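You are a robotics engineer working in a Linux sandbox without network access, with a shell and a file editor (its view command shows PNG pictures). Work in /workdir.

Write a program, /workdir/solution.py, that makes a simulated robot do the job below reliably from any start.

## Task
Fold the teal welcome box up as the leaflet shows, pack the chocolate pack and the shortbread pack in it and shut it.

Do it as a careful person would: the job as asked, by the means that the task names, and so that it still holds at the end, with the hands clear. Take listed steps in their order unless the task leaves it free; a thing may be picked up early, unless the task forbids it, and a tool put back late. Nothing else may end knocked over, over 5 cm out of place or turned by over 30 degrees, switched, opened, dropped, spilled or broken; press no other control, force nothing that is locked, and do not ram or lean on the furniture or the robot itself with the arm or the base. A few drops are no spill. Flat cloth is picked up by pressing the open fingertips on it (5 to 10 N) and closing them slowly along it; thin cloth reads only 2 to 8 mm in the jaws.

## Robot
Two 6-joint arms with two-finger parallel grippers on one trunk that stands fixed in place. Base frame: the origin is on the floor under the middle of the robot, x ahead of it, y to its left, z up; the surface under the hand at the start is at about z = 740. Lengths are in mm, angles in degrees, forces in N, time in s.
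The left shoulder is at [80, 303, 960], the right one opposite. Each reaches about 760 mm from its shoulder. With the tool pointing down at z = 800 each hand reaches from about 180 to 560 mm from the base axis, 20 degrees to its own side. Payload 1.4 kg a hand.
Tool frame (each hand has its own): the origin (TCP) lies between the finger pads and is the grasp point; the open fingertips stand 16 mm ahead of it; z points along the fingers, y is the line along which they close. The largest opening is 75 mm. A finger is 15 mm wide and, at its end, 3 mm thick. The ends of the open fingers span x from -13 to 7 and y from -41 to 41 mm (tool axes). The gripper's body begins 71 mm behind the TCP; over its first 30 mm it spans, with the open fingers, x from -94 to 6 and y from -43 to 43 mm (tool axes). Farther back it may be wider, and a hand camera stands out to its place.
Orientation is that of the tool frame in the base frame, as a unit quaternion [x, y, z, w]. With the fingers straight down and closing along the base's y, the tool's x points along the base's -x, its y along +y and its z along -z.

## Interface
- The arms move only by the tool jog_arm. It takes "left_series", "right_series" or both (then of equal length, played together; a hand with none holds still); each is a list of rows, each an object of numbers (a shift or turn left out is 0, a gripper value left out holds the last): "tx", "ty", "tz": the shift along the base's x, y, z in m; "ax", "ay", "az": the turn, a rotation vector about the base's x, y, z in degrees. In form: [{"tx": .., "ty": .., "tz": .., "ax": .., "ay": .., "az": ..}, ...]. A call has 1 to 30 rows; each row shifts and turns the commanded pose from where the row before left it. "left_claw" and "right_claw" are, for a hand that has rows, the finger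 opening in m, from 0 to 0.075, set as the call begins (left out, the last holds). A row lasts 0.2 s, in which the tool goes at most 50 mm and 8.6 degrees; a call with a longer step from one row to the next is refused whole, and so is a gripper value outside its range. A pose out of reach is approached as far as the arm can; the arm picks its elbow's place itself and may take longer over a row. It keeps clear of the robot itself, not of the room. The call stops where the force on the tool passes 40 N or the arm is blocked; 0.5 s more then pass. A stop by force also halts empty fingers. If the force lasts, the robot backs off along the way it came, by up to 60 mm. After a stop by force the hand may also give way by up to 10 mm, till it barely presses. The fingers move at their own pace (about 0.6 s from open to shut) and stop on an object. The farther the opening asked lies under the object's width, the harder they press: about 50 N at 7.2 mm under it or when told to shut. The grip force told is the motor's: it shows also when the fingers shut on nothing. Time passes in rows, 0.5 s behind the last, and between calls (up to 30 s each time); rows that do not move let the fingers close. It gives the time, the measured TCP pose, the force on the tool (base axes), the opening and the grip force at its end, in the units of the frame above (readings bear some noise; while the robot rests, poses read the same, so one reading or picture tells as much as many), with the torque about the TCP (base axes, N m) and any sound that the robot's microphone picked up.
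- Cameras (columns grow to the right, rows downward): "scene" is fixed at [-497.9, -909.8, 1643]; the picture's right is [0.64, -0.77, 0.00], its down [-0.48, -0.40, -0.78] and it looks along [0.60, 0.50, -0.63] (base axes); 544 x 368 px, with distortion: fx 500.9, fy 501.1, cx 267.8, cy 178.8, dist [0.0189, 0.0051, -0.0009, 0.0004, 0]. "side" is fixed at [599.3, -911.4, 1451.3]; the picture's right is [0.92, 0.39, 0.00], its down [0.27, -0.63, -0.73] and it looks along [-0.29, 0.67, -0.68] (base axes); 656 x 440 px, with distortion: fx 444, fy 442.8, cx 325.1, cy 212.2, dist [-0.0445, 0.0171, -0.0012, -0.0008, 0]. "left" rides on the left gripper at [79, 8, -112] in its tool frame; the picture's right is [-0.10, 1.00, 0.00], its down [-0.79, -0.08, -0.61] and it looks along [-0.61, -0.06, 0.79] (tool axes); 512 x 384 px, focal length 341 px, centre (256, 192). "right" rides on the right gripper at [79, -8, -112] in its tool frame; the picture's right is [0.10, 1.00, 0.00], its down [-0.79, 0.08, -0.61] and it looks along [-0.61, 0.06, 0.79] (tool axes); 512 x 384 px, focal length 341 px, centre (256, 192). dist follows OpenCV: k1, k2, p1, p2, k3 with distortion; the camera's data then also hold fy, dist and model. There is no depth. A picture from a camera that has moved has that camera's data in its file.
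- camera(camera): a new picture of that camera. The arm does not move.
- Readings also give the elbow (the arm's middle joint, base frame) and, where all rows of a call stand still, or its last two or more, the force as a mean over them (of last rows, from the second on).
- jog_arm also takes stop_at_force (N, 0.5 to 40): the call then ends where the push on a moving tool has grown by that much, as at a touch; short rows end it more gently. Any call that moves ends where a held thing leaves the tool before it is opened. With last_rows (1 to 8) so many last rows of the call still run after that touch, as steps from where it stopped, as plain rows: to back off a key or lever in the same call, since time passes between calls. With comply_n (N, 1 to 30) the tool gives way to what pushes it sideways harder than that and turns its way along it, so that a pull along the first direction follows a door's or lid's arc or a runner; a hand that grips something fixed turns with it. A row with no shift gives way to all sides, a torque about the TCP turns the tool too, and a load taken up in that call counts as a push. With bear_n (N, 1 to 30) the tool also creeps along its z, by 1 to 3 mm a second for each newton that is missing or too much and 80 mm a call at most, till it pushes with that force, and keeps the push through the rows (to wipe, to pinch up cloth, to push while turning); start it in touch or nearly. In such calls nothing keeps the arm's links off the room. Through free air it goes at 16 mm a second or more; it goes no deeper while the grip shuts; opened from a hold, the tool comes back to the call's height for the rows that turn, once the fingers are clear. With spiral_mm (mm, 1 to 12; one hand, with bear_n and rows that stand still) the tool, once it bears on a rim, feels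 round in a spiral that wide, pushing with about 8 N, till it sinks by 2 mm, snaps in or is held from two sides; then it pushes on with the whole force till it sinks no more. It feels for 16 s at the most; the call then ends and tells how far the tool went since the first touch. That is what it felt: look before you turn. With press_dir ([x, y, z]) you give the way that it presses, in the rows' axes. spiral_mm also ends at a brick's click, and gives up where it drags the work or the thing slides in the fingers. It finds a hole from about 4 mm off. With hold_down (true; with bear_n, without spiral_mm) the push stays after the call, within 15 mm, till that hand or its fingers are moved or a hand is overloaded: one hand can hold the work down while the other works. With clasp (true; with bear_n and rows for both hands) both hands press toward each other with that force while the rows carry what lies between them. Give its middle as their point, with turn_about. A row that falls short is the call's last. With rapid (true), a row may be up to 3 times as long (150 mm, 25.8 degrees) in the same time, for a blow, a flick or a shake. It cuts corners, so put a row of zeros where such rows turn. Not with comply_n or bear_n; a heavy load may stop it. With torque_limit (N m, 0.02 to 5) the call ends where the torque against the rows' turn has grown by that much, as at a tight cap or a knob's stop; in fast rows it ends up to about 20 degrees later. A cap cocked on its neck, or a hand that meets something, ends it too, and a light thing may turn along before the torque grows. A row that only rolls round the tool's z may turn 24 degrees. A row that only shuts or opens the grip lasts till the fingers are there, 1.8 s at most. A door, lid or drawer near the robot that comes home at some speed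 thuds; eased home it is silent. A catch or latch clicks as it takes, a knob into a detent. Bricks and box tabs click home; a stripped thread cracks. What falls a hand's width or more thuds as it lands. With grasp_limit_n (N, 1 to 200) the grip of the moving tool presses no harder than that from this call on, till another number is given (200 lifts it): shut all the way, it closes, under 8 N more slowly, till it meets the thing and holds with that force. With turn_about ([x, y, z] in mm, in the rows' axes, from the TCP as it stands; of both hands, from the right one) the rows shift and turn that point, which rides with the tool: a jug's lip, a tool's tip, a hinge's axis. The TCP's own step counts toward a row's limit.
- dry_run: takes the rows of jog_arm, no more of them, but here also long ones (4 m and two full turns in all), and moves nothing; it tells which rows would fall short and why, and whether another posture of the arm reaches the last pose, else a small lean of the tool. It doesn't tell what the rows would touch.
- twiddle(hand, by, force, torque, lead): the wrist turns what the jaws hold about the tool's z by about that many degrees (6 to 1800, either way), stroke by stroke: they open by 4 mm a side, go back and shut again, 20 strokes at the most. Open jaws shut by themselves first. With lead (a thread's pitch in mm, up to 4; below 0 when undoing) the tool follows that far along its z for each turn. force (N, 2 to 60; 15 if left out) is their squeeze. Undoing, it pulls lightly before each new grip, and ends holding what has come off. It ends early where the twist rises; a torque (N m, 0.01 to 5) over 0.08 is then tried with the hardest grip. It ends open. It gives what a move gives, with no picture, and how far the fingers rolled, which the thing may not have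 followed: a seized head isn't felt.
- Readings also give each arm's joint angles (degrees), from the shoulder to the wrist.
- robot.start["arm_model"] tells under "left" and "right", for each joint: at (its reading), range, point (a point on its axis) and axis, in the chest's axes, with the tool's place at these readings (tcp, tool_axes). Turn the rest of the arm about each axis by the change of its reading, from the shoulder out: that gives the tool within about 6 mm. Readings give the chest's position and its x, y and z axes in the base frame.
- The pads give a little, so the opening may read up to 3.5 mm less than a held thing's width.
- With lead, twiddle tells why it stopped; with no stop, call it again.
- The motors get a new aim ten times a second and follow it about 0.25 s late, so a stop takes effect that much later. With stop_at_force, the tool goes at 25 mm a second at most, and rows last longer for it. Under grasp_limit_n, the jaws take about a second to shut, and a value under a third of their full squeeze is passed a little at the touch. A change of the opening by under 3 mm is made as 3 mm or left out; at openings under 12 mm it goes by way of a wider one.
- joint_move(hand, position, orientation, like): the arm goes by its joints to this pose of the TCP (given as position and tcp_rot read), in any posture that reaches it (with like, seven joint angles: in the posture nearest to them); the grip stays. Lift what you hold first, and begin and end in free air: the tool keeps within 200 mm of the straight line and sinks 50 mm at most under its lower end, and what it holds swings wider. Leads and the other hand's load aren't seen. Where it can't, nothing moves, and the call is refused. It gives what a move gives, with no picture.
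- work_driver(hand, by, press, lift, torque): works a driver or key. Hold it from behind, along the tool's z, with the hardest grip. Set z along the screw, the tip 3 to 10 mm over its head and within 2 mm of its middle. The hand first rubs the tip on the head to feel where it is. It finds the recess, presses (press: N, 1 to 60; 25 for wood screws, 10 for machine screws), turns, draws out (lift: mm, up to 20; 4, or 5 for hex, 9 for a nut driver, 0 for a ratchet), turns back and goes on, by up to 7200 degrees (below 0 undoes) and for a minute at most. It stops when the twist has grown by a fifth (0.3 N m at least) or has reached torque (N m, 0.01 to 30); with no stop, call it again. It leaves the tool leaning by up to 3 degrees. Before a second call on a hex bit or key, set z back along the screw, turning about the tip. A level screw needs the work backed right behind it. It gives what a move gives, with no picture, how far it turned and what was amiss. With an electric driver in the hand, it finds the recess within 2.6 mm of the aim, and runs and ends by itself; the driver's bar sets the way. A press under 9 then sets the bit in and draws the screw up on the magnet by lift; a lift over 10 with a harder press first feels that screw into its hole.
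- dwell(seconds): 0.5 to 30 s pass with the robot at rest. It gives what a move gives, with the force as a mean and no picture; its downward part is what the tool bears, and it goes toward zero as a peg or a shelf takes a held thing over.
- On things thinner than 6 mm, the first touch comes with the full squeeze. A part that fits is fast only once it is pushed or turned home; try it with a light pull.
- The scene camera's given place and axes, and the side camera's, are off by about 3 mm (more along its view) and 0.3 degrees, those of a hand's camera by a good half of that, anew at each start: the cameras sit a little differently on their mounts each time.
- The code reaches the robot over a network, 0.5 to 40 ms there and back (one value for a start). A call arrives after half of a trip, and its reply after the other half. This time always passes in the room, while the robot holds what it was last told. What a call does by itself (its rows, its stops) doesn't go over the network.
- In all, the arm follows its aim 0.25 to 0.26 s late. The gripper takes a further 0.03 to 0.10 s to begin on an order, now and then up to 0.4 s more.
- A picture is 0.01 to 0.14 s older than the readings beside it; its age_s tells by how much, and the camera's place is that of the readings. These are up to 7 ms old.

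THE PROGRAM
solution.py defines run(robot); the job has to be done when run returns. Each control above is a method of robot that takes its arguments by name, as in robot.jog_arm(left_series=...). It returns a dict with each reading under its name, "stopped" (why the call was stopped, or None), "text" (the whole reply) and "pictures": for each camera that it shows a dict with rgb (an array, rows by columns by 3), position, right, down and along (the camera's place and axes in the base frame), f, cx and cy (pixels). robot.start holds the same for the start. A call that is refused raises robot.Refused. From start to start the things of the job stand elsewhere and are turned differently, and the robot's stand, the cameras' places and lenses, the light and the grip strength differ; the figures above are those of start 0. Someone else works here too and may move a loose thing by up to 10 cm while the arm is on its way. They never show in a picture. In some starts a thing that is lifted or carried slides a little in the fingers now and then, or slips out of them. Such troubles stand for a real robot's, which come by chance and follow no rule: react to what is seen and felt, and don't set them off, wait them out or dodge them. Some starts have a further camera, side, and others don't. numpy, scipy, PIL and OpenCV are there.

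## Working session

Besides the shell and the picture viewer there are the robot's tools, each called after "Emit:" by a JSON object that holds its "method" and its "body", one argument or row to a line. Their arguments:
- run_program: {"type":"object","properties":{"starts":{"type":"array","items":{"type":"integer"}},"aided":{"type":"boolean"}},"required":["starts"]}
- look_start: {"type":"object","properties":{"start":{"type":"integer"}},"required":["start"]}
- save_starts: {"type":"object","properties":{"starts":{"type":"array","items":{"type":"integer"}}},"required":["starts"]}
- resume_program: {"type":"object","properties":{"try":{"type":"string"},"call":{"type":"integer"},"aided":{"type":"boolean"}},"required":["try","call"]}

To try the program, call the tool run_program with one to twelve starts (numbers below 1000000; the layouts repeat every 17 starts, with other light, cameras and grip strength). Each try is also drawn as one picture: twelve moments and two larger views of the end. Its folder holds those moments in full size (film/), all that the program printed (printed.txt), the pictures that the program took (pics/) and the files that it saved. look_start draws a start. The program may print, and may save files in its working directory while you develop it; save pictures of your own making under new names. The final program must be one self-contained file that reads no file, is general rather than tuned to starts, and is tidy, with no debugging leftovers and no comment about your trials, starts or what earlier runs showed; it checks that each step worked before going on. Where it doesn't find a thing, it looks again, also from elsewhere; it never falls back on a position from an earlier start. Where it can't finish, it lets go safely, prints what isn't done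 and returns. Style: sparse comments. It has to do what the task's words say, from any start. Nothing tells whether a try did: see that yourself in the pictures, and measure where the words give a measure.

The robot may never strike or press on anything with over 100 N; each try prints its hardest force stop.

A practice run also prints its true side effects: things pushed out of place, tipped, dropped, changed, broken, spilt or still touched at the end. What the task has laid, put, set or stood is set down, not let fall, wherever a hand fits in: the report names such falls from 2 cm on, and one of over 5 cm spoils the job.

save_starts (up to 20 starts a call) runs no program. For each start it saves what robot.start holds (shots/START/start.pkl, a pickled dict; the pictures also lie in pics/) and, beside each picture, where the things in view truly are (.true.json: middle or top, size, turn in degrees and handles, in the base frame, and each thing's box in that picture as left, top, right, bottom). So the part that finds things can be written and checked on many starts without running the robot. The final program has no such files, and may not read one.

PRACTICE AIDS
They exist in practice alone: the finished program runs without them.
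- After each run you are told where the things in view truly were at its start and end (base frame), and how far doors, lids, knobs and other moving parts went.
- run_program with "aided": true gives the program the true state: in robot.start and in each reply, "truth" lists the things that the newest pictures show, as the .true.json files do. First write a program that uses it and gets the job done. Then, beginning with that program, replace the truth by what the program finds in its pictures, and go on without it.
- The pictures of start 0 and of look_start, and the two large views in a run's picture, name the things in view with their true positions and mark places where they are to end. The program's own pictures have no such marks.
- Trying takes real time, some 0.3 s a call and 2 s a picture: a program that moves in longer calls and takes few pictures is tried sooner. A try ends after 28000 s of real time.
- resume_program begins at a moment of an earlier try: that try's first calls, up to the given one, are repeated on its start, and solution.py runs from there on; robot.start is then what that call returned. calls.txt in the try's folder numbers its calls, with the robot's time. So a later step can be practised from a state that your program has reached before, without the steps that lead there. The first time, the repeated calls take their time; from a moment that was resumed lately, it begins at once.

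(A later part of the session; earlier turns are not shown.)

```bash
cd /workdir/dev && wc -l *.py && cat build.sh && cat kin.py arm.py
```

```text
    23 a1.py
    13 a10.py
    16 a11.py
    16 a12.py
    24 a2.py
    28 a3.py
    26 a4.py
    24 a5.py
    17 a6.py
    25 a7.py
    12 a8.py
    10 a9.py
   288 arm.py
   124 box.py
    68 box0.py
    44 e1.py
    47 e2.py
    22 e3.py
    23 ears.py
    25 f1.py
   422 folds.py
    86 front.py
    43 geo.py
    68 harness.py
   188 job.py
    24 k0.py
    92 kin.py
    64 lid.py
    96 lift.py
    24 mock.py
    14 o1.py
    12 o2.py
     7 o3.py
    16 off.py
    97 old_box.py
    98 old_ears6.py
   171 old_folds.py
   208 old_folds2.py
   361 old_folds3.py
   374 old_folds4.py
   309 old_folds5.py
   379 old_folds6.py
   125 old_front6.py
   307 old_see.py
   112 plan.py
    81 pry.py
    49 rect.py
   396 see.py
     8 sheet.py
    28 t1.py
    17 t2.py
    11 tr.py
    30 vt.py
    23 vt2.py
    29 x0.py
    39 x1.py
    14 x10.py
     9 x11.py
    10 x12.py
     8 x13.py
     8 x14.py
    16 x15.py
    28 x2.py
    43 x3.py
    47 x4.py
    20 x5.py
    20 x6.py
    13 x7.py
    33 x8.py
    21 x9.py
    44 xb.py
  5617 total
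#!/bin/bash
# usage: build.sh files...
cd /workdir/dev
cat kin.py arm.py box.py see.py plan.py job.py folds.py "$@" | grep -vE '^from (kin|arm|box|see|job|plan|folds|ears|front|lid|packs) import \*' > ../solution.py
python3 -m py_compile ../solution.py && rm -rf ../__pycache__
import numpy as np
import cv2
from scipy.spatial.transform import Rotation as Rot

TABLE = 740.0
SIGN = {'left': 1.0, 'right': -1.0}
Q_LO = np.radians([-148, -88, -88, -88, -88, -118])
Q_HI = np.radians([148, 118, 85, 88, 88, 118])
TOOL0 = np.array([[0, 0, 1], [0, 1, 0], [-1, 0, 0.0]])
DOWN = np.diag([-1.0, 1, -1])


def rx(a):
    c, s = np.cos(a), np.sin(a)
    return np.array([[1, 0, 0], [0, c, -s], [0, s, c]])


def ry(a):
    c, s = np.cos(a), np.sin(a)
    return np.array([[c, 0, s], [0, 1, 0], [-s, 0, c]])


def rz(a):
    c, s = np.cos(a), np.sin(a)
    return np.array([[c, -s, 0], [s, c, 0], [0, 0, 1]])


def rot(v):
    return cv2.Rodrigues(np.asarray(v, float))[0]


def rotvec(R):
    return Rot.from_matrix(R).as_rotvec()


def unit(v):
    v = np.asarray(v, float)
    return v / np.linalg.norm(v)


def chain(hand, q):
    """Joint origins, joint axes and the tool pose for six joint angles."""
    p0 = np.array([60.0, 300 * SIGN[hand], 960])
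    R0 = rz(q[0])
    p1 = p0 + 20 * R0[:, 0]
    R1 = R0 @ ry(q[1])
    p2 = p1 + 264 * R1[:, 2]
    R2 = R1 @ ry(q[2])
    p3 = p2 + R2 @ [245, 0, 60]
    R3 = R2 @ ry(q[3])
    p4 = p3 + 74 * R3[:, 0]
    R4 = R3 @ rz(q[4])
    R5 = R4 @ rx(q[5])
    axes = np.array([R0[:, 2], R0[:, 1], R0[:, 1], R0[:, 1], R3[:, 2], R4[:, 0]])
    return np.array([p0, p1, p2, p3, p4, p4]), axes, p4 + R5 @ [166.3, 0, -44], R5 @ TOOL0


def fk(hand, q):
    return chain(hand, q)[2:]


def ik(hand, p, R):
    """Joint angles for a tool pose, and the least distance to a joint limit in radians."""
    w = p - 44 * R[:, 0] - 166.3 * R[:, 2] - [60, 300 * SIGN[hand], 960]
    q0 = np.arctan2(w[1], w[0])
    B = rz(q0).T
    w, M = B @ w, B @ R @ TOOL0.T
    q4 = np.arcsin(np.clip(M[1, 0], -1, 1))
    pitch = np.arctan2(-M[2, 0], M[0, 0])
    if pitch < -np.pi / 2:
        pitch += 2 * np.pi
    N = (ry(pitch) @ rz(q4)).T @ M
    q5 = np.arctan2(N[2, 1], N[1, 1])
    x, z = w[0] - 20 - 74 * np.cos(pitch), w[2] + 74 * np.sin(pitch)
    a, b, d = 264.0, np.hypot(245, 60), np.hypot(x, z)
    bend = np.arccos(np.clip((d * d - a * a - b * b) / (2 * a * b), -1, 1))
    q1 = np.arctan2(x, z) - np.arctan2(b * np.sin(bend), a + b * np.cos(bend))
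    q2 = bend - np.arctan2(245, 60)
    q = np.array([q0, q1, q2, pitch - q1 - q2, q4, q5])
    margin = min((q - Q_LO).min(), (Q_HI - q).min(), (a + b - 4 - d) / 100)
    return q, margin


def read_pose(reply, hand):
    return (np.array(reply[hand + '_position'], float),
            Rot.from_quat(reply[hand + '_tcp_rot']).as_matrix())


def read_joints(reply, hand):
    j = np.radians(reply[hand + '_joint angles'])
    s = SIGN[hand]
    return np.array([-s * j[0], j[1], j[3] - np.pi / 2, j[4], s * (j[5] - np.pi / 2), -s * j[6]])
from kin import *
from functools import lru_cache

# ---------------------------------------------------------------- arms

RAD = np.pi / 180
UP = np.array([0, 0, 1.0])
# Calibration: joint zeros, base shift, base tilt, sag, backlash, link lengths, camera shift and turn.
CAL_MEAN = np.r_[np.zeros(11), np.array([0.05, 0, 0.5, 0.5]) * RAD, np.full(6, -0.1 * RAD), np.zeros(10)]
CAL_SD = np.r_[np.array([2, 1.5, 1.5, 3.5, 3.5, 3.5]) * RAD, 10, 10, 10, 0.5 * RAD, 0.5 * RAD,
               np.array([0.12, 0.12, 0.6, 0.6]) * RAD, np.full(6, 0.08 * RAD), 1.5, 1.5, 1.5, 1.5,
               1.2, 1.2, 1.2, np.full(3, 0.2 * RAD)]
STIFF = np.array([80, 80, 80, 10, 10, 10.0])
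# How far each joint trails its command: by friction, by friction under load, at rest, and by sag under load.
TRAIL_MEAN = np.array([[0.45, 1.55, 0.9, 1.15, 1.2, 0.8], [0, 0.3, 0, 0, 0, 0], [0, -0.2, 0.3, -0.15, 0, 0], [0] * 6]).T * RAD
TRAIL_SD = np.array([[0.15, 0.3, 0.25, 0.3, 0.3, 0.25], [0.01, 0.2, 0.05, 0.1, 0.05, 0.05],
                     [0.05, 0.5, 0.6, 0.3, 0.1, 0.1], [0.01, 0.3, 0.2, 0.3, 0.15, 0.15]]).T * RAD
LOAD_MID, LOAD_SPAN = np.array([0, 7.5, 4.6, 0.3, 0, 0]), np.array([1, 4, 1, 0.6, 0.4, 0.4])


JITTER = np.array([0.08, 0.1, 0.2, 0.12, 0.1, 0.1]) * RAD
JOINT_SETS = [np.array([k >> j & 1 for j in range(6)], bool) for k in range(1, 64)]


def gravity(hand, q):
    return joint_loads(hand, tuple(q))


@lru_cache(8)
def joint_loads(hand, q):
    o, axes, _, R = chain(hand, q)
    centres = np.array([(o[1] + o[2]) / 2, (o[2] + o[3]) / 2, (o[3] + o[4]) / 2,
                        o[4] + 20 * R[:, 2], o[4] + 75 * R[:, 2]])
    weight = np.array([14.4, 9.6, 4.6, 3.9, 6.9]) / 1000
    lever = [weight[max(j - 1, 0):] @ (centres[max(j - 1, 0):] - o[j]) for j in range(6)]
    return np.array([a[1] * m[0] - a[0] * m[1] for a, m in zip(axes, lever)])


def jacobian(hand, q, point=(0, 0, 0)):
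    o, axes, p, R = chain(hand, q)
    return np.vstack([np.cross(axes, p + R @ point - o).T, axes.T])


def real_fk(hand, q, cal, way=0.0):
    """The true tool pose at the motor readings q, the joints having last moved in the sense of way."""
    load = gravity(hand, q)
    q = q + cal[:6] + cal[15:21] * way
    q[1:5] += cal[11:15] * load[1:5]
    R = rx(cal[9]) @ ry(cal[10]) @ rz(q[0])
    p = np.array([60, 300 * SIGN[hand], 960]) + cal[6:9] + 20 * R[:, 0]
    R = R @ ry(q[1])
    p = p + (264 + cal[21]) * R[:, 2]
    R = R @ ry(q[2])
    p = p + R @ [245 + cal[22], 0, 60]
    R = R @ ry(q[3])
    p = p + (74 + cal[23]) * R[:, 0]
    R = R @ rz(q[4]) @ rx(q[5])
    return p + R @ [166.3 + cal[24], 0, -44], R @ TOOL0


def finger_points(width, side):
    """Convex pieces of one finger, in the tool frame."""
    levels = [(16, -5, 3), (0, -20, 6.5), (-40, -57, 20), (-58, -94, 27), (-72, -94, 27)]
    rings = [[(x, side * (width / 2 + y), z) for x in (6.5, x0) for y in (0, thick)] for z, x0, thick in levels]
    return [np.array(a + b, float) for a, b in zip(rings, rings[1:])]


def cuboid(lo, hi):
    return np.array([(x, y, z) for x in (lo[0], hi[0]) for y in (lo[1], hi[1]) for z in (lo[2], hi[2])], float)


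def hand_pieces(width):
    half = max(45, width / 2 + 27)
    return finger_points(width, 1) + finger_points(width, -1) + [
        cuboid((-94, -half, -101), (7, half, -60)), cuboid((-80, -32, -200), (-13, 32, -101)),
        cuboid((-15, -14, -131), (75, 14, -117)), cuboid((72, -24, -142), (106, 24, -106))]


def arm_links(hand, q):
    """The ends of the links and of the wrist's motor, all about 42 mm in radius."""
    o, axes, _, _ = chain(hand, q)
    knee = o[2] + rz(q[0]) @ ry(q[1] + q[2]) @ [55, 0, 58]
    return np.array([(o[1], o[2]), (o[2], knee), (knee, o[3]), (o[3], o[4]), (o[4], o[4] + 76 * axes[4])])


def arm_spine(hand, q):
    return np.vstack([np.linspace(a, b, int(np.linalg.norm(b - a) / 36) + 2)[1:] for a, b in arm_links(hand, q)])


class Arm:
    def __init__(self, hand, start):
        self.hand = hand
        self.cal = CAL_MEAN.copy()
        self.trail, self.trail_var = TRAIL_MEAN.copy(), np.array([np.diag(sd ** 2) for sd in TRAIL_SD])
        self.cmd = read_pose(start, hand)
        self.synced = True
        self.read(start)
        self.aim, self.push = self.q.copy(), np.zeros(6)
        p, R = self.cmd
        cam = start['pictures'][hand]
        self.mount = (R.T @ (cam['position'] - p), R.T @ camera_axes(cam))

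    def read(self, reply):
        self.q = ik(self.hand, *read_pose(reply, self.hand))[0]
        self.width, self.grip = reply[self.hand + '_width'], reply[self.hand + '_grip_force']
        self.force = np.array(reply[self.hand + '_wrist_force'])
        self.behind = ik(self.hand, *self.cmd)[0] - self.q
        lag, sag = self.band(self.q)
        self.way = np.clip((self.behind - sag) / (0.3 * lag), -1, 1)

    def band(self, q):
        """Half the width and the middle of the band of commands that leave each joint standing at q."""
        load = (gravity(self.hand, q) - LOAD_MID) / LOAD_SPAN
        return self.trail[:, 0] + self.trail[:, 1] * load, self.trail[:, 2] + self.trail[:, 3] * load

    def learn(self, moved):
        """Refine the bands after a free move that ended with these joint steps."""
        load = (gravity(self.hand, self.q) - LOAD_MID) / LOAD_SPAN
        for j in np.flatnonzero(np.abs(moved) > 0.7 * RAD):
            h = np.array([self.push[j], self.push[j] * load[j], 1, load[j]])
            gain = self.trail_var[j] @ h / (h @ self.trail_var[j] @ h + (0.25 * RAD) ** 2)
            self.trail[j] += gain * np.clip(self.behind[j] - h @ self.trail[j], -RAD, RAD)
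            self.trail_var[j] += np.diag([1, 0, 4, 0]) * (0.02 * RAD) ** 2 - np.outer(gain, h @ self.trail_var[j])

    def pose(self):
        return real_fk(self.hand, self.q, self.cal, self.way)

    def camera(self, cal):
        p, R = real_fk(self.hand, self.q, cal, self.way)
        return p + R @ (self.mount[0] + cal[25:28]), R @ rot(cal[28:31]) @ self.mount[1]

    def solve(self, p, R):
        """Motor angles that bring the true tool to this pose, and their margin."""
        pn, Rn = np.array(p, float), R
        for _ in range(4):
            q = ik(self.hand, pn, Rn)[0]
            pt, Rt = real_fk(self.hand, q, self.cal)
            pn, Rn = pn + p - pt, R @ Rt.T @ Rn
        return ik(self.hand, pn, Rn)

    def strain(self, q, force, point=(0, 0, 16)):
        """How far the joints' commands must lead for a push, kept short of what counts as a blocked arm."""
        lead = jacobian(self.hand, q, point)[:3].T @ force / 1000 / STIFF
        return lead * min(1, 112 / (np.linalg.norm(jacobian(self.hand, q)[:3] @ lead) + 1e-9))

    def command(self, q, force=None, point=(0, 0, 16)):
        """The command that leads the joints to q against their friction, with a push of the tool's point on top."""
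        self.push = np.clip(self.push + (q - self.aim) / (0.08 * RAD), -1, 1)
        self.aim = q
        strain = np.zeros(6)
        if force is not None:
            strain = self.strain(q, force, point)
            if force[2] < -2:
                self.push[1] = 1
        lag, sag = self.band(q)
        return np.clip(q + strain + lag * self.push + sag, Q_LO + 0.02, Q_HI - 0.02)

    def row(self, q):
        p, R = fk(self.hand, q)
        step = np.r_[(p - self.cmd[0]) / 1000, np.degrees(rotvec(R @ self.cmd[1].T))]
        self.cmd = (p, R)
        return step


def claw_value(width):
    return float(np.clip(width, 0, 75)) / 1000


def camera_axes(cam):
    return Rot.from_matrix(np.c_[cam['right'], cam['down'], cam['along']]).as_matrix()


def between(a, b, t):
    return a[0] + (np.asarray(b[0], float) - a[0]) * t, rot(rotvec(b[1] @ a[1].T) * t) @ a[1]


def line(a, b, step=25.0, turn=5.0):
    """Poses from a (left out) to b, at most step mm and turn degrees apart."""
    n = max(np.linalg.norm(np.subtract(b[0], a[0])) / step, np.linalg.norm(rotvec(b[1] @ a[1].T)) / RAD / turn, 1)
    n = int(np.ceil(n))
    return [between(a, b, (k + 1) / n) for k in range(n)]


class Rig:
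    """Both arms, moved by true tool poses."""

    def __init__(self, robot):
        self.robot = robot
        self.arms = {h: Arm(h, robot.start) for h in SIGN}
        self.heard = ''

    def take(self, reply):
        for arm in self.arms.values():
            if arm.hand + '_position' in reply:
                arm.read(reply)
        self.heard += ' '.join(s for s in reply['text'].split('\n') if 'sound' in s or 'heard' in s)
        return reply

    def sync(self, arm):
        p, R = fk(arm.hand, arm.q)
        arm.cmd, arm.synced = (p, R), True
        arm.aim, arm.push = arm.q.copy(), np.zeros(6)
        self.take(self.robot.joint_move(hand=arm.hand, position=p.tolist(),
                                        orientation=Rot.from_matrix(R).as_quat().tolist()))

    def play(self, commands, claws=None, rest=1, **options):
        """Send joint commands, a list for each hand; those of two hands are played together."""
        n = max(len(c) for c in commands.values())
        steps = {h: [] for h in commands}
        for k in range(n):
            new = {h: self.arms[h].row(c[min(k, len(c) - 1)]) for h, c in commands.items()}
            parts = int(np.ceil(max(max(np.linalg.norm(s[:3]) / 0.048, np.linalg.norm(s[3:]) / 8.4, 1e-9)
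                                    for s in new.values())))
            for h, s in new.items():
                steps[h] += [s / parts] * parts
        for h in steps:
            steps[h] += [np.zeros(6)] * rest
        for k in range(0, len(next(iter(steps.values()))), 30):
            args = {h + '_series': [dict(zip(('tx', 'ty', 'tz', 'ax', 'ay', 'az'), map(float, s))) for s in rows[k:k + 30]]
                    for h, rows in steps.items()}
            args.update({h + '_claw': claw_value(w) for h, w in (claws or {}).items()})
            reply = self.take(self.robot.jog_arm(**args, **options))
            if reply['stopped'] or 'out of reach' in reply['text']:
                for h in commands:
                    self.arms[h].synced = False
                return False
        return True

    def follow(self, paths, claws=None, force=None, rest=1, point=(0, 0, 16), **options):
        """Lead the hands through true poses, one each row."""
        commands = {}
        for h, path in paths.items():
            arm = self.arms[h]
            if not arm.synced:
                self.sync(arm)
            commands[h] = [arm.command(arm.solve(*pose[:2])[0], pose[2] if len(pose) > 2 else (force or {}).get(h), point)
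                           for pose in path]
        return self.play(commands, claws, rest, **options)

    def target(self, hand):
        arm = self.arms[hand]
        return real_fk(hand, arm.aim if arm.synced else arm.q, arm.cal)

    def go(self, hand, p, R, step=25.0, turn=5.0, claw=None, force=None, rest=1, **options):
        return self.follow({hand: line(self.target(hand), (p, R), step, turn)}, None if claw is None else {hand: claw},
                           {hand: force}, rest, **options)

    def grip(self, hand, width, rows=3, **options):
        return self.take(self.robot.jog_arm(**{hand + '_series': [{'tx': 0.0}] * rows, hand + '_claw': claw_value(width)}, **options))

    def land(self, hand, p, R, point, rise=12.0, within=1.8, care=np.diag([1.0, 1, 0])):
        """Set a point of the hand down, and again with a correction while the readings put it beside its place."""
        shift = np.zeros(3)
        for k in range(5):
            self.go(hand, p + shift + rise * UP, R, 12, rest=0)
            self.go(hand, p + shift - 3 * UP, R, 5)
            at, axes = self.arms[hand].pose()
            error = care @ (p + R @ point - at - axes @ point)
            if np.linalg.norm(error) < within + 0.3 * k:
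                break
            shift += 0.85 * error
        return error

    def settle(self, hand, p, R, within=1.0, tries=5, point=(0, 0, 16), lever=25):
        """Bring a point of a free hand to its place by the readings, with the joints that answer best."""
        arm = self.arms[hand]
        goal = p + R @ point
        for k in range(tries + 1):
            at, axes = arm.pose()
            error = np.r_[goal - at - axes @ point, lever * rotvec(R @ axes.T)]
            if np.linalg.norm(error) < within or k == tries:
                return np.linalg.norm(error)
            J = jacobian(hand, arm.q, point) * np.repeat([1, lever], 3)[:, None]
            lag, sag = arm.band(arm.q)
            taut = (arm.behind - sag) / lag
            reach = np.linalg.norm(J[:3], axis=0)
            best = (np.inf, None)
            for use in JOINT_SETS:
                step = np.zeros(6)
                step[use] = np.linalg.solve(J[:, use].T @ J[:, use] + 100 * np.eye(use.sum()), J[:, use].T @ error)
                doubt = JITTER * reach * np.where(taut * np.sign(step) > 0.6, 1, 1.6) * use
                cost = ((J @ step - error) ** 2).sum() + (doubt ** 2).sum()
                best = min(best, (cost, step), key=lambda b: b[0])
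            step, now = best[1], arm.q + arm.behind
            fresh = arm.q + step + sag + 0.9 * lag * np.sign(step)
            nudge = np.where(taut * np.sign(step) > 0.8, now + step, fresh)
            arm.aim, arm.push = arm.q + step, np.where(step != 0, np.sign(step), np.clip(taut, -1, 1))
            self.play({hand: [np.where(step != 0, nudge, now)]})
```

```bash
cd /workdir/dev && cat box.py plan.py job.py
```

```text
from arm import *

# ---------------------------------------------------------------- the box

HALF = 1.5
FLOOR = TABLE + HALF


def mirrored(points):
    return [(-x, y) for x, y in points][::-1]


def make_panels():
    """Name: parent, a point of the crease, the crease's axis, outline on the flat blank (x right, y to the lid)."""
    def both(half):
        return half + mirrored(half)
    panels = {
        'base': (None, None, None, both([(91.5, -81.5), (91.5, 81.5)])),
        'front': ('base', (0, -81.5), (-1, 0), both([(93.5, -130.7), (93.5, -81.5)])),
        'top': ('front', (0, -130.7), (-1, 0), both([(88.5, -137.4), (88.5, -130.7)])),
        'inner': ('top', (0, -137.4), (-1, 0),
                  both([(34, -185.5), (35, -188.6), (66, -188.6), (67, -185.5), (86, -185.5), (88.5, -137.4)])),
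        'back': ('base', (0, 81.5), (1, 0), both([(91, 81.5), (91, 130.6)])),
        'lid': ('back', (0, 130.6), (1, 0), both([(87.2, 130.6), (87.2, 283.7)])),
        'flap': ('lid', (0, 283.7), (1, 0), both([(82.3, 283.7), (71, 324.5)]))}
    halves = {
        'side': ('base', (91.5, 0), (0, -1), [(91.5, -78.3), (140.7, -78.3), (140.7, 78.3), (91.5, 78.3)]),
        'front ear': ('side', (0, -78.3), (-1, 0), [(95, -139), (129, -139), (138.7, -118.2), (138.7, -78.3), (95, -78.3)]),
        'back ear': ('side', (0, 78.3), (1, 0), [(95, 78.3), (138.7, 78.3), (138.7, 114), (129, 135), (95, 135)]),
        'wing': ('lid', (87.2, 0), (0, -1),
                 [(87.2, 137.3), (99.6, 141), (110.2, 152), (120.4, 168), (128, 182), (128, 262), (87.2, 277.3)])}
    for sign, mark in ((1, '+'), (-1, '-')):
        for name, (parent, at, axis, outline) in halves.items():
            panels[name + mark] = (parent + mark if parent == 'side' else parent, (sign * at[0], at[1]),
                                   (axis[0], sign * axis[1]), outline if sign > 0 else mirrored(outline))
    return panels


PANELS = make_panels()
NAMES = list(PANELS)
CREASES = NAMES[1:]
OUTLINES = [np.array([(x, y, 0.0) for x, y in PANELS[n][3]]) for n in NAMES]
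MOVED_BY = np.zeros((len(NAMES), len(CREASES)), bool)
for _k, _name in enumerate(CREASES):
    MOVED_BY[_k + 1] = MOVED_BY[NAMES.index(PANELS[_name][0])]
    MOVED_BY[_k + 1, _k] = True
CREASE_AT, CREASE_AXIS = (np.array([(*PANELS[name][k], 0.0) for name in CREASES]) for k in (1, 2))


def panel_frames(place, angles):
    """Rotation and shift of each panel from the flat blank to the room; place is x, y and yaw."""
    Rs, ts = [rz(place[2])], [np.array([place[0], place[1], FLOOR])]
    for name, angle in zip(CREASES, angles):
        parent, at, axis, _ = PANELS[name]
        k, at = NAMES.index(parent), np.array([*at, 0.0])
        turn = rot(np.array([*axis, 0.0]) * angle)
        Rs.append(Rs[k] @ turn)
        ts.append(ts[k] + Rs[k] @ (at - turn @ at))
    return np.array(Rs), np.array(ts)


def panel_frame(state, name):
    """One panel's frame; a state is the place followed by the creases' angles."""
    parent, at, axis, _ = PANELS[name]
    if parent is None:
        return rz(state[2]), np.array([state[0], state[1], FLOOR])
    (R, t), at = panel_frame(state, parent), np.array([*at, 0.0])
    turn = rot(np.array([*axis, 0.0]) * state[3 + CREASES.index(name)])
    return R @ turn, t + R @ (at - turn @ at)


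def shaped(state, shape):
    """A state with other angles (degrees, by crease) or another place."""
    state = state.copy()
    for name, value in shape.items():
        if name == 'place':
            state[:3] = value
        else:
            state[3 + CREASES.index(name)] = value * RAD
    return state


def edge_samples(step=5.0):
    """Points on the panels' edges: panel, point, outward normal, and the crease that the edge lies on or -1."""
    out = []
    for k, outline in enumerate(OUTLINES):
        for a, b in zip(outline, np.roll(outline, -1, 0)):
            length = np.linalg.norm(b - a)
            along = (b - a) / length
            normal = np.array([along[1], -along[0], 0])
            crease = -1
            for c, name in enumerate(CREASES):
                parent, at, axis, _ = PANELS[name]
                on_line = all(abs((e[0] - at[0]) * axis[1] - (e[1] - at[1]) * axis[0]) < 0.01 for e in (a, b))
                if on_line and NAMES[k] in (name, parent):
                    crease = c
            if length > 11:
                out += [(k, a + along * t, normal, crease) for t in np.linspace(3, length - 3, int(length / step))]
    return [np.array(column) for column in zip(*out)]


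EDGE_PANEL, EDGE_POINT, EDGE_NORMAL, EDGE_CREASE = edge_samples()
FINE = 4
BLANK = np.full((560 * FINE, 320 * FINE), -1, np.int16)
for _k, _outline in enumerate(OUTLINES):
    cv2.fillPoly(BLANK, [np.int32(np.round((_outline[:, :2] + [160, 210]) * FINE * 16))], _k, shift=4)


def cast(origin, rays, Rs, ts):
    """The panel that each ray from one point meets first (or -1), and whether it meets a teal face or a cut edge."""
    o = np.float32(np.einsum('ki,kij->kj', origin - ts, Rs))
    d = np.float32(Rs.transpose(0, 2, 1) @ rays.T)
    d[:, 2] = np.where(np.abs(d[:, 2]) < 1e-6, 1e-6, d[:, 2])
    own = np.arange(len(NAMES))[:, None]
    best, face = np.full(d[:, 0].shape, np.inf, np.float32), None
    for level in (-1, 0, 1):
        s = (level * HALF * np.sign(d[:, 2]) - o[:, 2:]) / d[:, 2]
        cell = cv2.remap(BLANK, *(np.clip(o[:, j:j + 1] + (160, 210)[j] + s * d[:, j], -9, 600) * FINE for j in (0, 1)),
                         cv2.INTER_NEAREST, borderValue=-1)
        face = cell >= 0 if face is None else face
        best = np.where((cell == own) & (s > 0), np.minimum(best, s), best)
    first, each = best.argmin(0), np.arange(len(rays))
    met = np.isfinite(best[first, each])
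    return np.where(met, first, -1), met & face[first, each]
from see import *
from functools import lru_cache
from scipy.spatial import ConvexHull, cKDTree

# ---------------------------------------------------------------- room to move


def surface(corners, step):
    points = [corners]
    for a, b, c in corners[ConvexHull(corners).simplices]:
        n = int(max(np.linalg.norm(b - a), np.linalg.norm(c - a), np.linalg.norm(c - b)) / step) + 1
        i, j = np.indices((n + 1, n + 1)).reshape(2, -1)
        points.append(a + (np.outer(i, b - a) + np.outer(j, c - a))[i + j <= n] / n)
    points = np.vstack(points)
    return points[np.unique(np.round(points / step), axis=0, return_index=True)[1]]


@lru_cache(None)
def hand_cloud(width):
    return np.vstack([surface(piece, 6 if k in (0, 4) else 14) for k, piece in enumerate(hand_pieces(width))])


PANEL_CLOUDS = []
for _k in range(len(NAMES)):
    _cells = np.argwhere(BLANK[::5 * FINE, ::5 * FINE] == _k)[:, ::-1] * 5.0 - [160, 210]
    PANEL_CLOUDS.append(np.vstack([np.c_[_cells, np.zeros(len(_cells))], EDGE_POINT[EDGE_PANEL == _k]]))


def box_cloud(place, angles):
    return np.vstack([c @ R.T + t for c, R, t in zip(PANEL_CLOUDS, *panel_frames(place, angles))])


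def box_distance(points, corners):
    return np.linalg.norm(np.maximum(np.maximum(corners.min(0) - points, points - corners.max(0)), 0), axis=1).min()


MAST = cuboid((-60, -50, 0), (45, 50, 1500))
NOTHING = np.array([[3000, 0, 1000.0]])


class Space:
    """What one hand has to keep clear of."""

    def __init__(self, arm, other, postures, things, brushed, fixtures):
        """postures: the joint angles and openings that the other arm has or will have."""
        self.arm = arm
        poses = [(*real_fk(other.hand, q, other.cal), width) for q, width in postures]
        self.other_hand = cKDTree(np.vstack([hand_cloud(round(width)) @ R.T + p for p, R, width in poses]))
        self.other_arm = cKDTree(np.vstack([arm_spine(other.hand, q) for q, _ in postures]))
        self.things, self.brushed, self.fixtures = cKDTree(things), cKDTree(brushed), cKDTree(fixtures)

    def guarded(self, q, width):
        """Distance of a commanded pose from where the robot's own guard would hold it back."""
        p, R = fk(self.arm.hand, q)
        local = hand_cloud(round(width))
        return min(box_distance(local[local[:, 0] < 8] @ R.T + p, PLATFORM) - 43,
                   box_distance(local[local[:, 0] >= 8] @ R.T + p, PLATFORM) - 29)

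    def rate(self, poses):
        """How well the hand fits into these poses (position, axes, opening, push): 1 is roomy, under 0 it does not."""
        solved = [self.arm.solve(*pose[:2]) for pose in poses]
        marks = [min(margin for _, margin in solved) / RAD - 6]
        if marks[0] < 0 or max(np.abs(a[0] - b[0]).max() for a in solved for b in solved) > 3.3:
            return -1.0
        work = rest = guard = np.inf
        for (p, R, width, push), (q, _) in zip(poses, solved):
            local = hand_cloud(round(width))
            cloud = local @ R.T + p
            upper = cloud[local[:, 2] < -20]
            work = min(work, self.things.query(cloud, distance_upper_bound=20)[0].min(),
                       self.brushed.query(upper, distance_upper_bound=20)[0].min(), upper[:, 2].min() - TABLE)
            rest = min(rest, self.gaps(q, width)[1])
            lead = self.arm.strain(q, push)
            guard = min(guard, self.guarded(q, width), self.guarded(q + lead, width))
            marks.append(min((q + lead - Q_LO).min(), (Q_HI - q - lead).min()) / RAD - 3)
        self.marks = np.array([min(marks) / 16, (work - 4) / 14, (rest - 10) / 25, (guard - 8) / 20])
        return min(self.marks.min(), 1)

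    def gaps(self, q, width):
        """Distances to the work and the table, and to the robot and the furniture."""
        p, R = real_fk(self.arm.hand, q, self.arm.cal)
        cloud, spine = hand_cloud(round(width)) @ R.T + p, arm_spine(self.arm.hand, q)

        def near(tree, points, bound=70):
            return min(tree.query(points, distance_upper_bound=bound)[0].min(), bound)
        work = min(near(self.things, cloud), cloud[:, 2].min() - TABLE)
        rest = min(near(self.other_hand, cloud), near(self.other_arm, cloud, 112) - 42, near(self.other_hand, spine, 112) - 42,
                   near(self.other_arm, spine, 154) - 84, near(self.fixtures, cloud), near(self.fixtures, spine, 112) - 42,
                   box_distance(cloud, PLATFORM) - 12, self.guarded(q, width) + 15, box_distance(cloud, MAST), box_distance(spine, MAST) - 42)
        return work, rest


def joint_line(hand, a, b, step=40.0, turn=7.0):
    reach = np.linalg.norm(jacobian(hand, (a + b) / 2) @ (b - a) * [1, 1, 1, 0, 0, 0])
    n = int(np.ceil(max(reach / step, np.abs(b - a).max() / RAD / turn, 1)))
    return [a + (b - a) * (k + 1) / n for k in range(n)]


def frame(z, y):
    """Tool axes with the fingers along z and closing as nearly along y as can be."""
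    z = unit(z)
    y = unit(y - z * (z @ y))
    return np.c_[np.cross(y, z), y, z]


def heading(degrees):
    return np.array([np.cos(degrees * RAD), np.sin(degrees * RAD), 0])


def leaning(toward, lean, spin):
    """Tool axes: fingers down with the camera on the side spin, then tipped by lean so that they point toward a heading."""
    return rot(np.cross(heading(toward), UP) * lean * RAD) @ rz((spin - 180) * RAD) @ DOWN
from plan import *


class Trouble(Exception):
    pass


class Pack:
    def __init__(self, size, centre, yaw):
        self.size, self.centre, self.yaw = np.array(size, float), np.array(centre, float), yaw

    def corners(self):
        return cuboid(-self.size / 2, self.size / 2) @ rz(self.yaw).T + self.centre

    def cloud(self):
        return surface(self.corners(), 6)


class Cell(Rig):
    """The robot with what it knows of the table."""

    def __init__(self, robot):
        super().__init__(robot)
        self.belief = Belief(self.arms)
        self.fixtures = NOTHING
        self.packs = {}
        self.random = np.random.default_rng(0)

    def spot(self, x, y, z=0.0):
        """A point of the box's frame (z over the table) in the room."""
        place = self.belief.place
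        return rz(place[2]) @ [x, y, z] + [place[0], place[1], TABLE]

    def way(self, x, y, z=0.0):
        return rz(self.belief.place[2]) @ [x, y, z]

    def in_box(self, p):
        return (p - self.spot(0, 0)) @ rz(self.belief.place[2])

    def space(self, hand, skip=None, postures=None):
        """The room for a hand. Work on the panels in skip leaves these out, and lets the fingertips brush what they hang on."""
        clouds = {name: cloud @ R.T + t for name, cloud, R, t in zip(NAMES, PANEL_CLOUDS, *panel_frames(self.belief.place, self.belief.angles))}
        brushed = clouds.pop(PANELS[skip[0]][0], NOTHING) if skip else NOTHING
        things = np.vstack([cloud for name, cloud in clouds.items() if name not in (skip or ())] +
                           [pack.cloud() for pack in self.packs.values()] + [NOTHING])
        other = self.arms[OTHER[hand]]
        return Space(self.arms[hand], other, postures or [(other.q, other.width)],
                     things if skip is None else things[things[:, 2] > TABLE + 8], brushed, self.fixtures)

    def beside(self, move):
        """The room for the other hand during a move."""
        arm = self.arms[move.hand]
        return self.space(OTHER[move.hand], (), [(arm.solve(*pose[:2])[0], pose[2]) for pose in move.outline(True)])

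    def choose(self, moves, skip):
        """The moves that fit while the other hand is parked, best first. A move has a hand, an outline of poses and a cost."""
        spaces = {hand: self.space(hand, skip, [(ik(OTHER[hand], *HOME[OTHER[hand]])[0], 75)]) for hand in SIGN}
        for move in moves:
            move.fit = spaces[move.hand].rate(move.outline())
        return sorted((move for move in moves if move.fit > 0), key=lambda move: move.cost - move.fit)

    def route(self, hand, goal, width, space=None, room=25.0):
        """Joint rows from here to the goal angles that keep clear of everything, or None."""
        arm, space = self.arms[hand], space or self.space(hand)
        start = arm.aim if arm.synced else arm.q
        width = max(width, arm.width)
        ends = [np.array(space.gaps(q, width)) for q in (start, goal)]

        def raised(q, by):
            p, R = fk(hand, q)
            inward = unit([60 - p[0], 300 * SIGN[hand] - p[1], 0])
            for lean, back in ((0, 0), (10, 0), (20, 0), (20, 40), (30, 80)):
                up, margin = ik(hand, p + by * UP + back * inward, rot(np.cross(UP, inward) * lean * RAD) @ R)
                if margin > 0.05:
                    return up
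            return q

        def clear(rows):
            tips = np.array([fk(hand, q)[0] for q in [start] + rows])
            gone = np.r_[0, np.cumsum(np.linalg.norm(np.diff(tips, axis=0), axis=1))][1:]
            for q, s in zip(rows, gone):
                need = np.minimum(room, np.minimum(ends[0] + 0.25 * s, ends[1] + 0.25 * (gone[-1] - s)) - 3)
                if (np.array(space.gaps(q, width)) < need).any():
                    return False
            return True
        home = ik(hand, *HOME[hand])[0]
        for first, last, via in ((0, 0, []), (0, 60, []), (60, 0, []), (60, 60, []), (120, 120, []), (200, 200, []),
                                 (60, 60, [home]), (140, 140, [home]), (220, 220, [home])):
            stops = [start] + ([raised(start, first)] if first else []) + via + ([raised(goal, last)] if last else []) + [goal]
            if clear([q for a, b in zip(stops, stops[1:]) for q in joint_line(hand, a, b, 20, 5)]):
                return [q for a, b in zip(stops, stops[1:]) for q in joint_line(hand, a, b)]
        return None

    def travel(self, hand, p, R, width=None, room=25.0):
        arm = self.arms[hand]
        if not arm.synced:
            self.sync(arm)
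        goal, margin = arm.solve(p, R)
        rows = self.route(hand, goal, arm.width if width is None else width, room=room) if margin > 0.02 else None
        if rows is None:
            raise Trouble(f'the {hand} hand has no free way to {np.round(p)}')
        self.run_rows(hand, rows, width)

    def run_rows(self, hand, rows, width=None):
        arm = self.arms[hand]
        rows = rows[:-1] + [rows[-1] + 0.3 * (([arm.aim] + rows)[-2] - rows[-1]), rows[-1]]
        moved = rows[-1] - ([arm.aim] * 3 + rows)[-4]
        if self.play({hand: [arm.command(q) for q in rows]}, None if width is None else {hand: width}):
            arm.learn(moved * (moved * arm.push > 0) * (np.abs(arm.push) == 1))

    def picture(self, name):
        return self.robot.camera(camera=name)['pictures'][name]

    def look(self, name, *sweep):
        return self.belief.update(name, self.picture(name), *sweep)[1] > SURE

    def worth(self, hand, q, blank):
        """How much a picture from these joint angles would tell."""
        belief, arm = self.belief, self.arms[hand]
        kept, arm.q = arm.q, q
        view = belief.view(hand, blank)
        A = belief.sensitivity(hand, blank)
        arm.q = kept
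        uv, _, J, _ = visible_edges(view, belief.place, belief.angles)
        J = J[view.inside(uv, 100, 15)]
        H = J.T @ J
        noise = np.diag(np.r_[np.full(3, 0.6), np.full(3, 0.12 * RAD), np.zeros(len(H) - 6)] ** 2)
        H = H @ np.linalg.inv(np.eye(len(H)) + noise @ H)
        return np.linalg.slogdet(np.eye(len(H)) + A @ belief.P @ A.T @ H)[1] * min(1, len(J) / 60)

    def survey(self, hand, at=None, spread=110.0, sweep=(), tries=24):
        """Take the hand's camera where it learns most about the box, and look."""
        arm, space = self.arms[hand], self.space(hand)
        if not arm.synced:
            self.sync(arm)
        blank = dict(rgb=np.zeros((384, 512, 3), np.uint8), f=340.6, cx=256, cy=192)
        unsure = np.sqrt(np.trace(self.belief.P[self.belief.SLOT[hand], self.belief.SLOT[hand]][3:6, 3:6])) > 4 * RAD
        centre = self.spot(0, 30) if at is None else at
        options = []
        for _ in range(600):
            aim = centre + np.r_[self.random.uniform(-spread, spread, 2), 0]
            ahead = np.degrees(np.arctan2(aim[1] - 300 * SIGN[hand], aim[0] - 60))
            R = leaning(ahead + self.random.uniform(-90, 90), self.random.uniform(-10, 40), ahead + 180 + self.random.uniform(-95, 95))
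            sight = R @ unit([-0.42, 0, 0.9])
            p = aim - sight * self.random.uniform(210, 360) - R @ arm.mount[0]
            q, margin = ik(hand, p, R)
            if margin > 0.15 and sight[2] < -0.5 and min(space.gaps(q, 75)) > (60 if unsure else 35):
                options.append((self.worth(hand, q, blank) - 0.7 * np.abs(q - arm.q).max(), len(options), q))
                if len(options) == tries:
                    break
        for _, _, q in sorted(options, reverse=True)[:6]:
            rows = self.route(hand, q, 75, space, 45 if unsure else 25)
            if rows:
                self.run_rows(hand, rows, 75)
                return self.look(hand, *sweep)
        return False

    def locate(self, hand, at=None, spread=110.0):
        for _ in range(4):
            if self.survey(hand, at, spread):
                return
            self.belief.loosen(5, 2)
            at, spread = None, 110.0
        raise Trouble('the box is not to be seen where it was')

    def check(self, hand, name, spread=10.0):
        """See where a crease has come to rest."""
        self.belief.expect(name, self.belief.angle(name), spread)
        self.belief.loosen(6, 2)
        k, scores = NAMES.index(name), np.zeros(len(SWEEP))
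        for tries in range(5):
            R, t = (part[k] for part in panel_frames(self.belief.place, self.belief.angles))
            seen = self.survey(hand, (R @ OUTLINES[k].mean(0) + t) * [1, 1, 0] + TABLE * UP, 45 + 15 * tries, (name, scores))
            lead = scores.max() - scores[np.abs(SWEEP - SWEEP[scores.argmax()]) > 12].max()
            if seen and lead > 16 - 4 * tries and self.belief.doubt(name) < 2 + tries:
                return self.belief.angle(name)
            self.belief.expect(name, self.belief.angle(name), spread)
            if not seen:
                self.belief.loosen(creases=6)
        raise Trouble(f'the {name} is not to be seen')

    def park(self, hand):
        if np.linalg.norm(self.arms[hand].pose()[0] - HOME[hand][0]) > 40:
            self.travel(hand, *HOME[hand])


OTHER = {'left': 'right', 'right': 'left'}
HOME = {h: (np.array([290, 400 * s, 990.0]), leaning(20 * s, 15, 180 + 20 * s)) for h, s in SIGN.items()}
```

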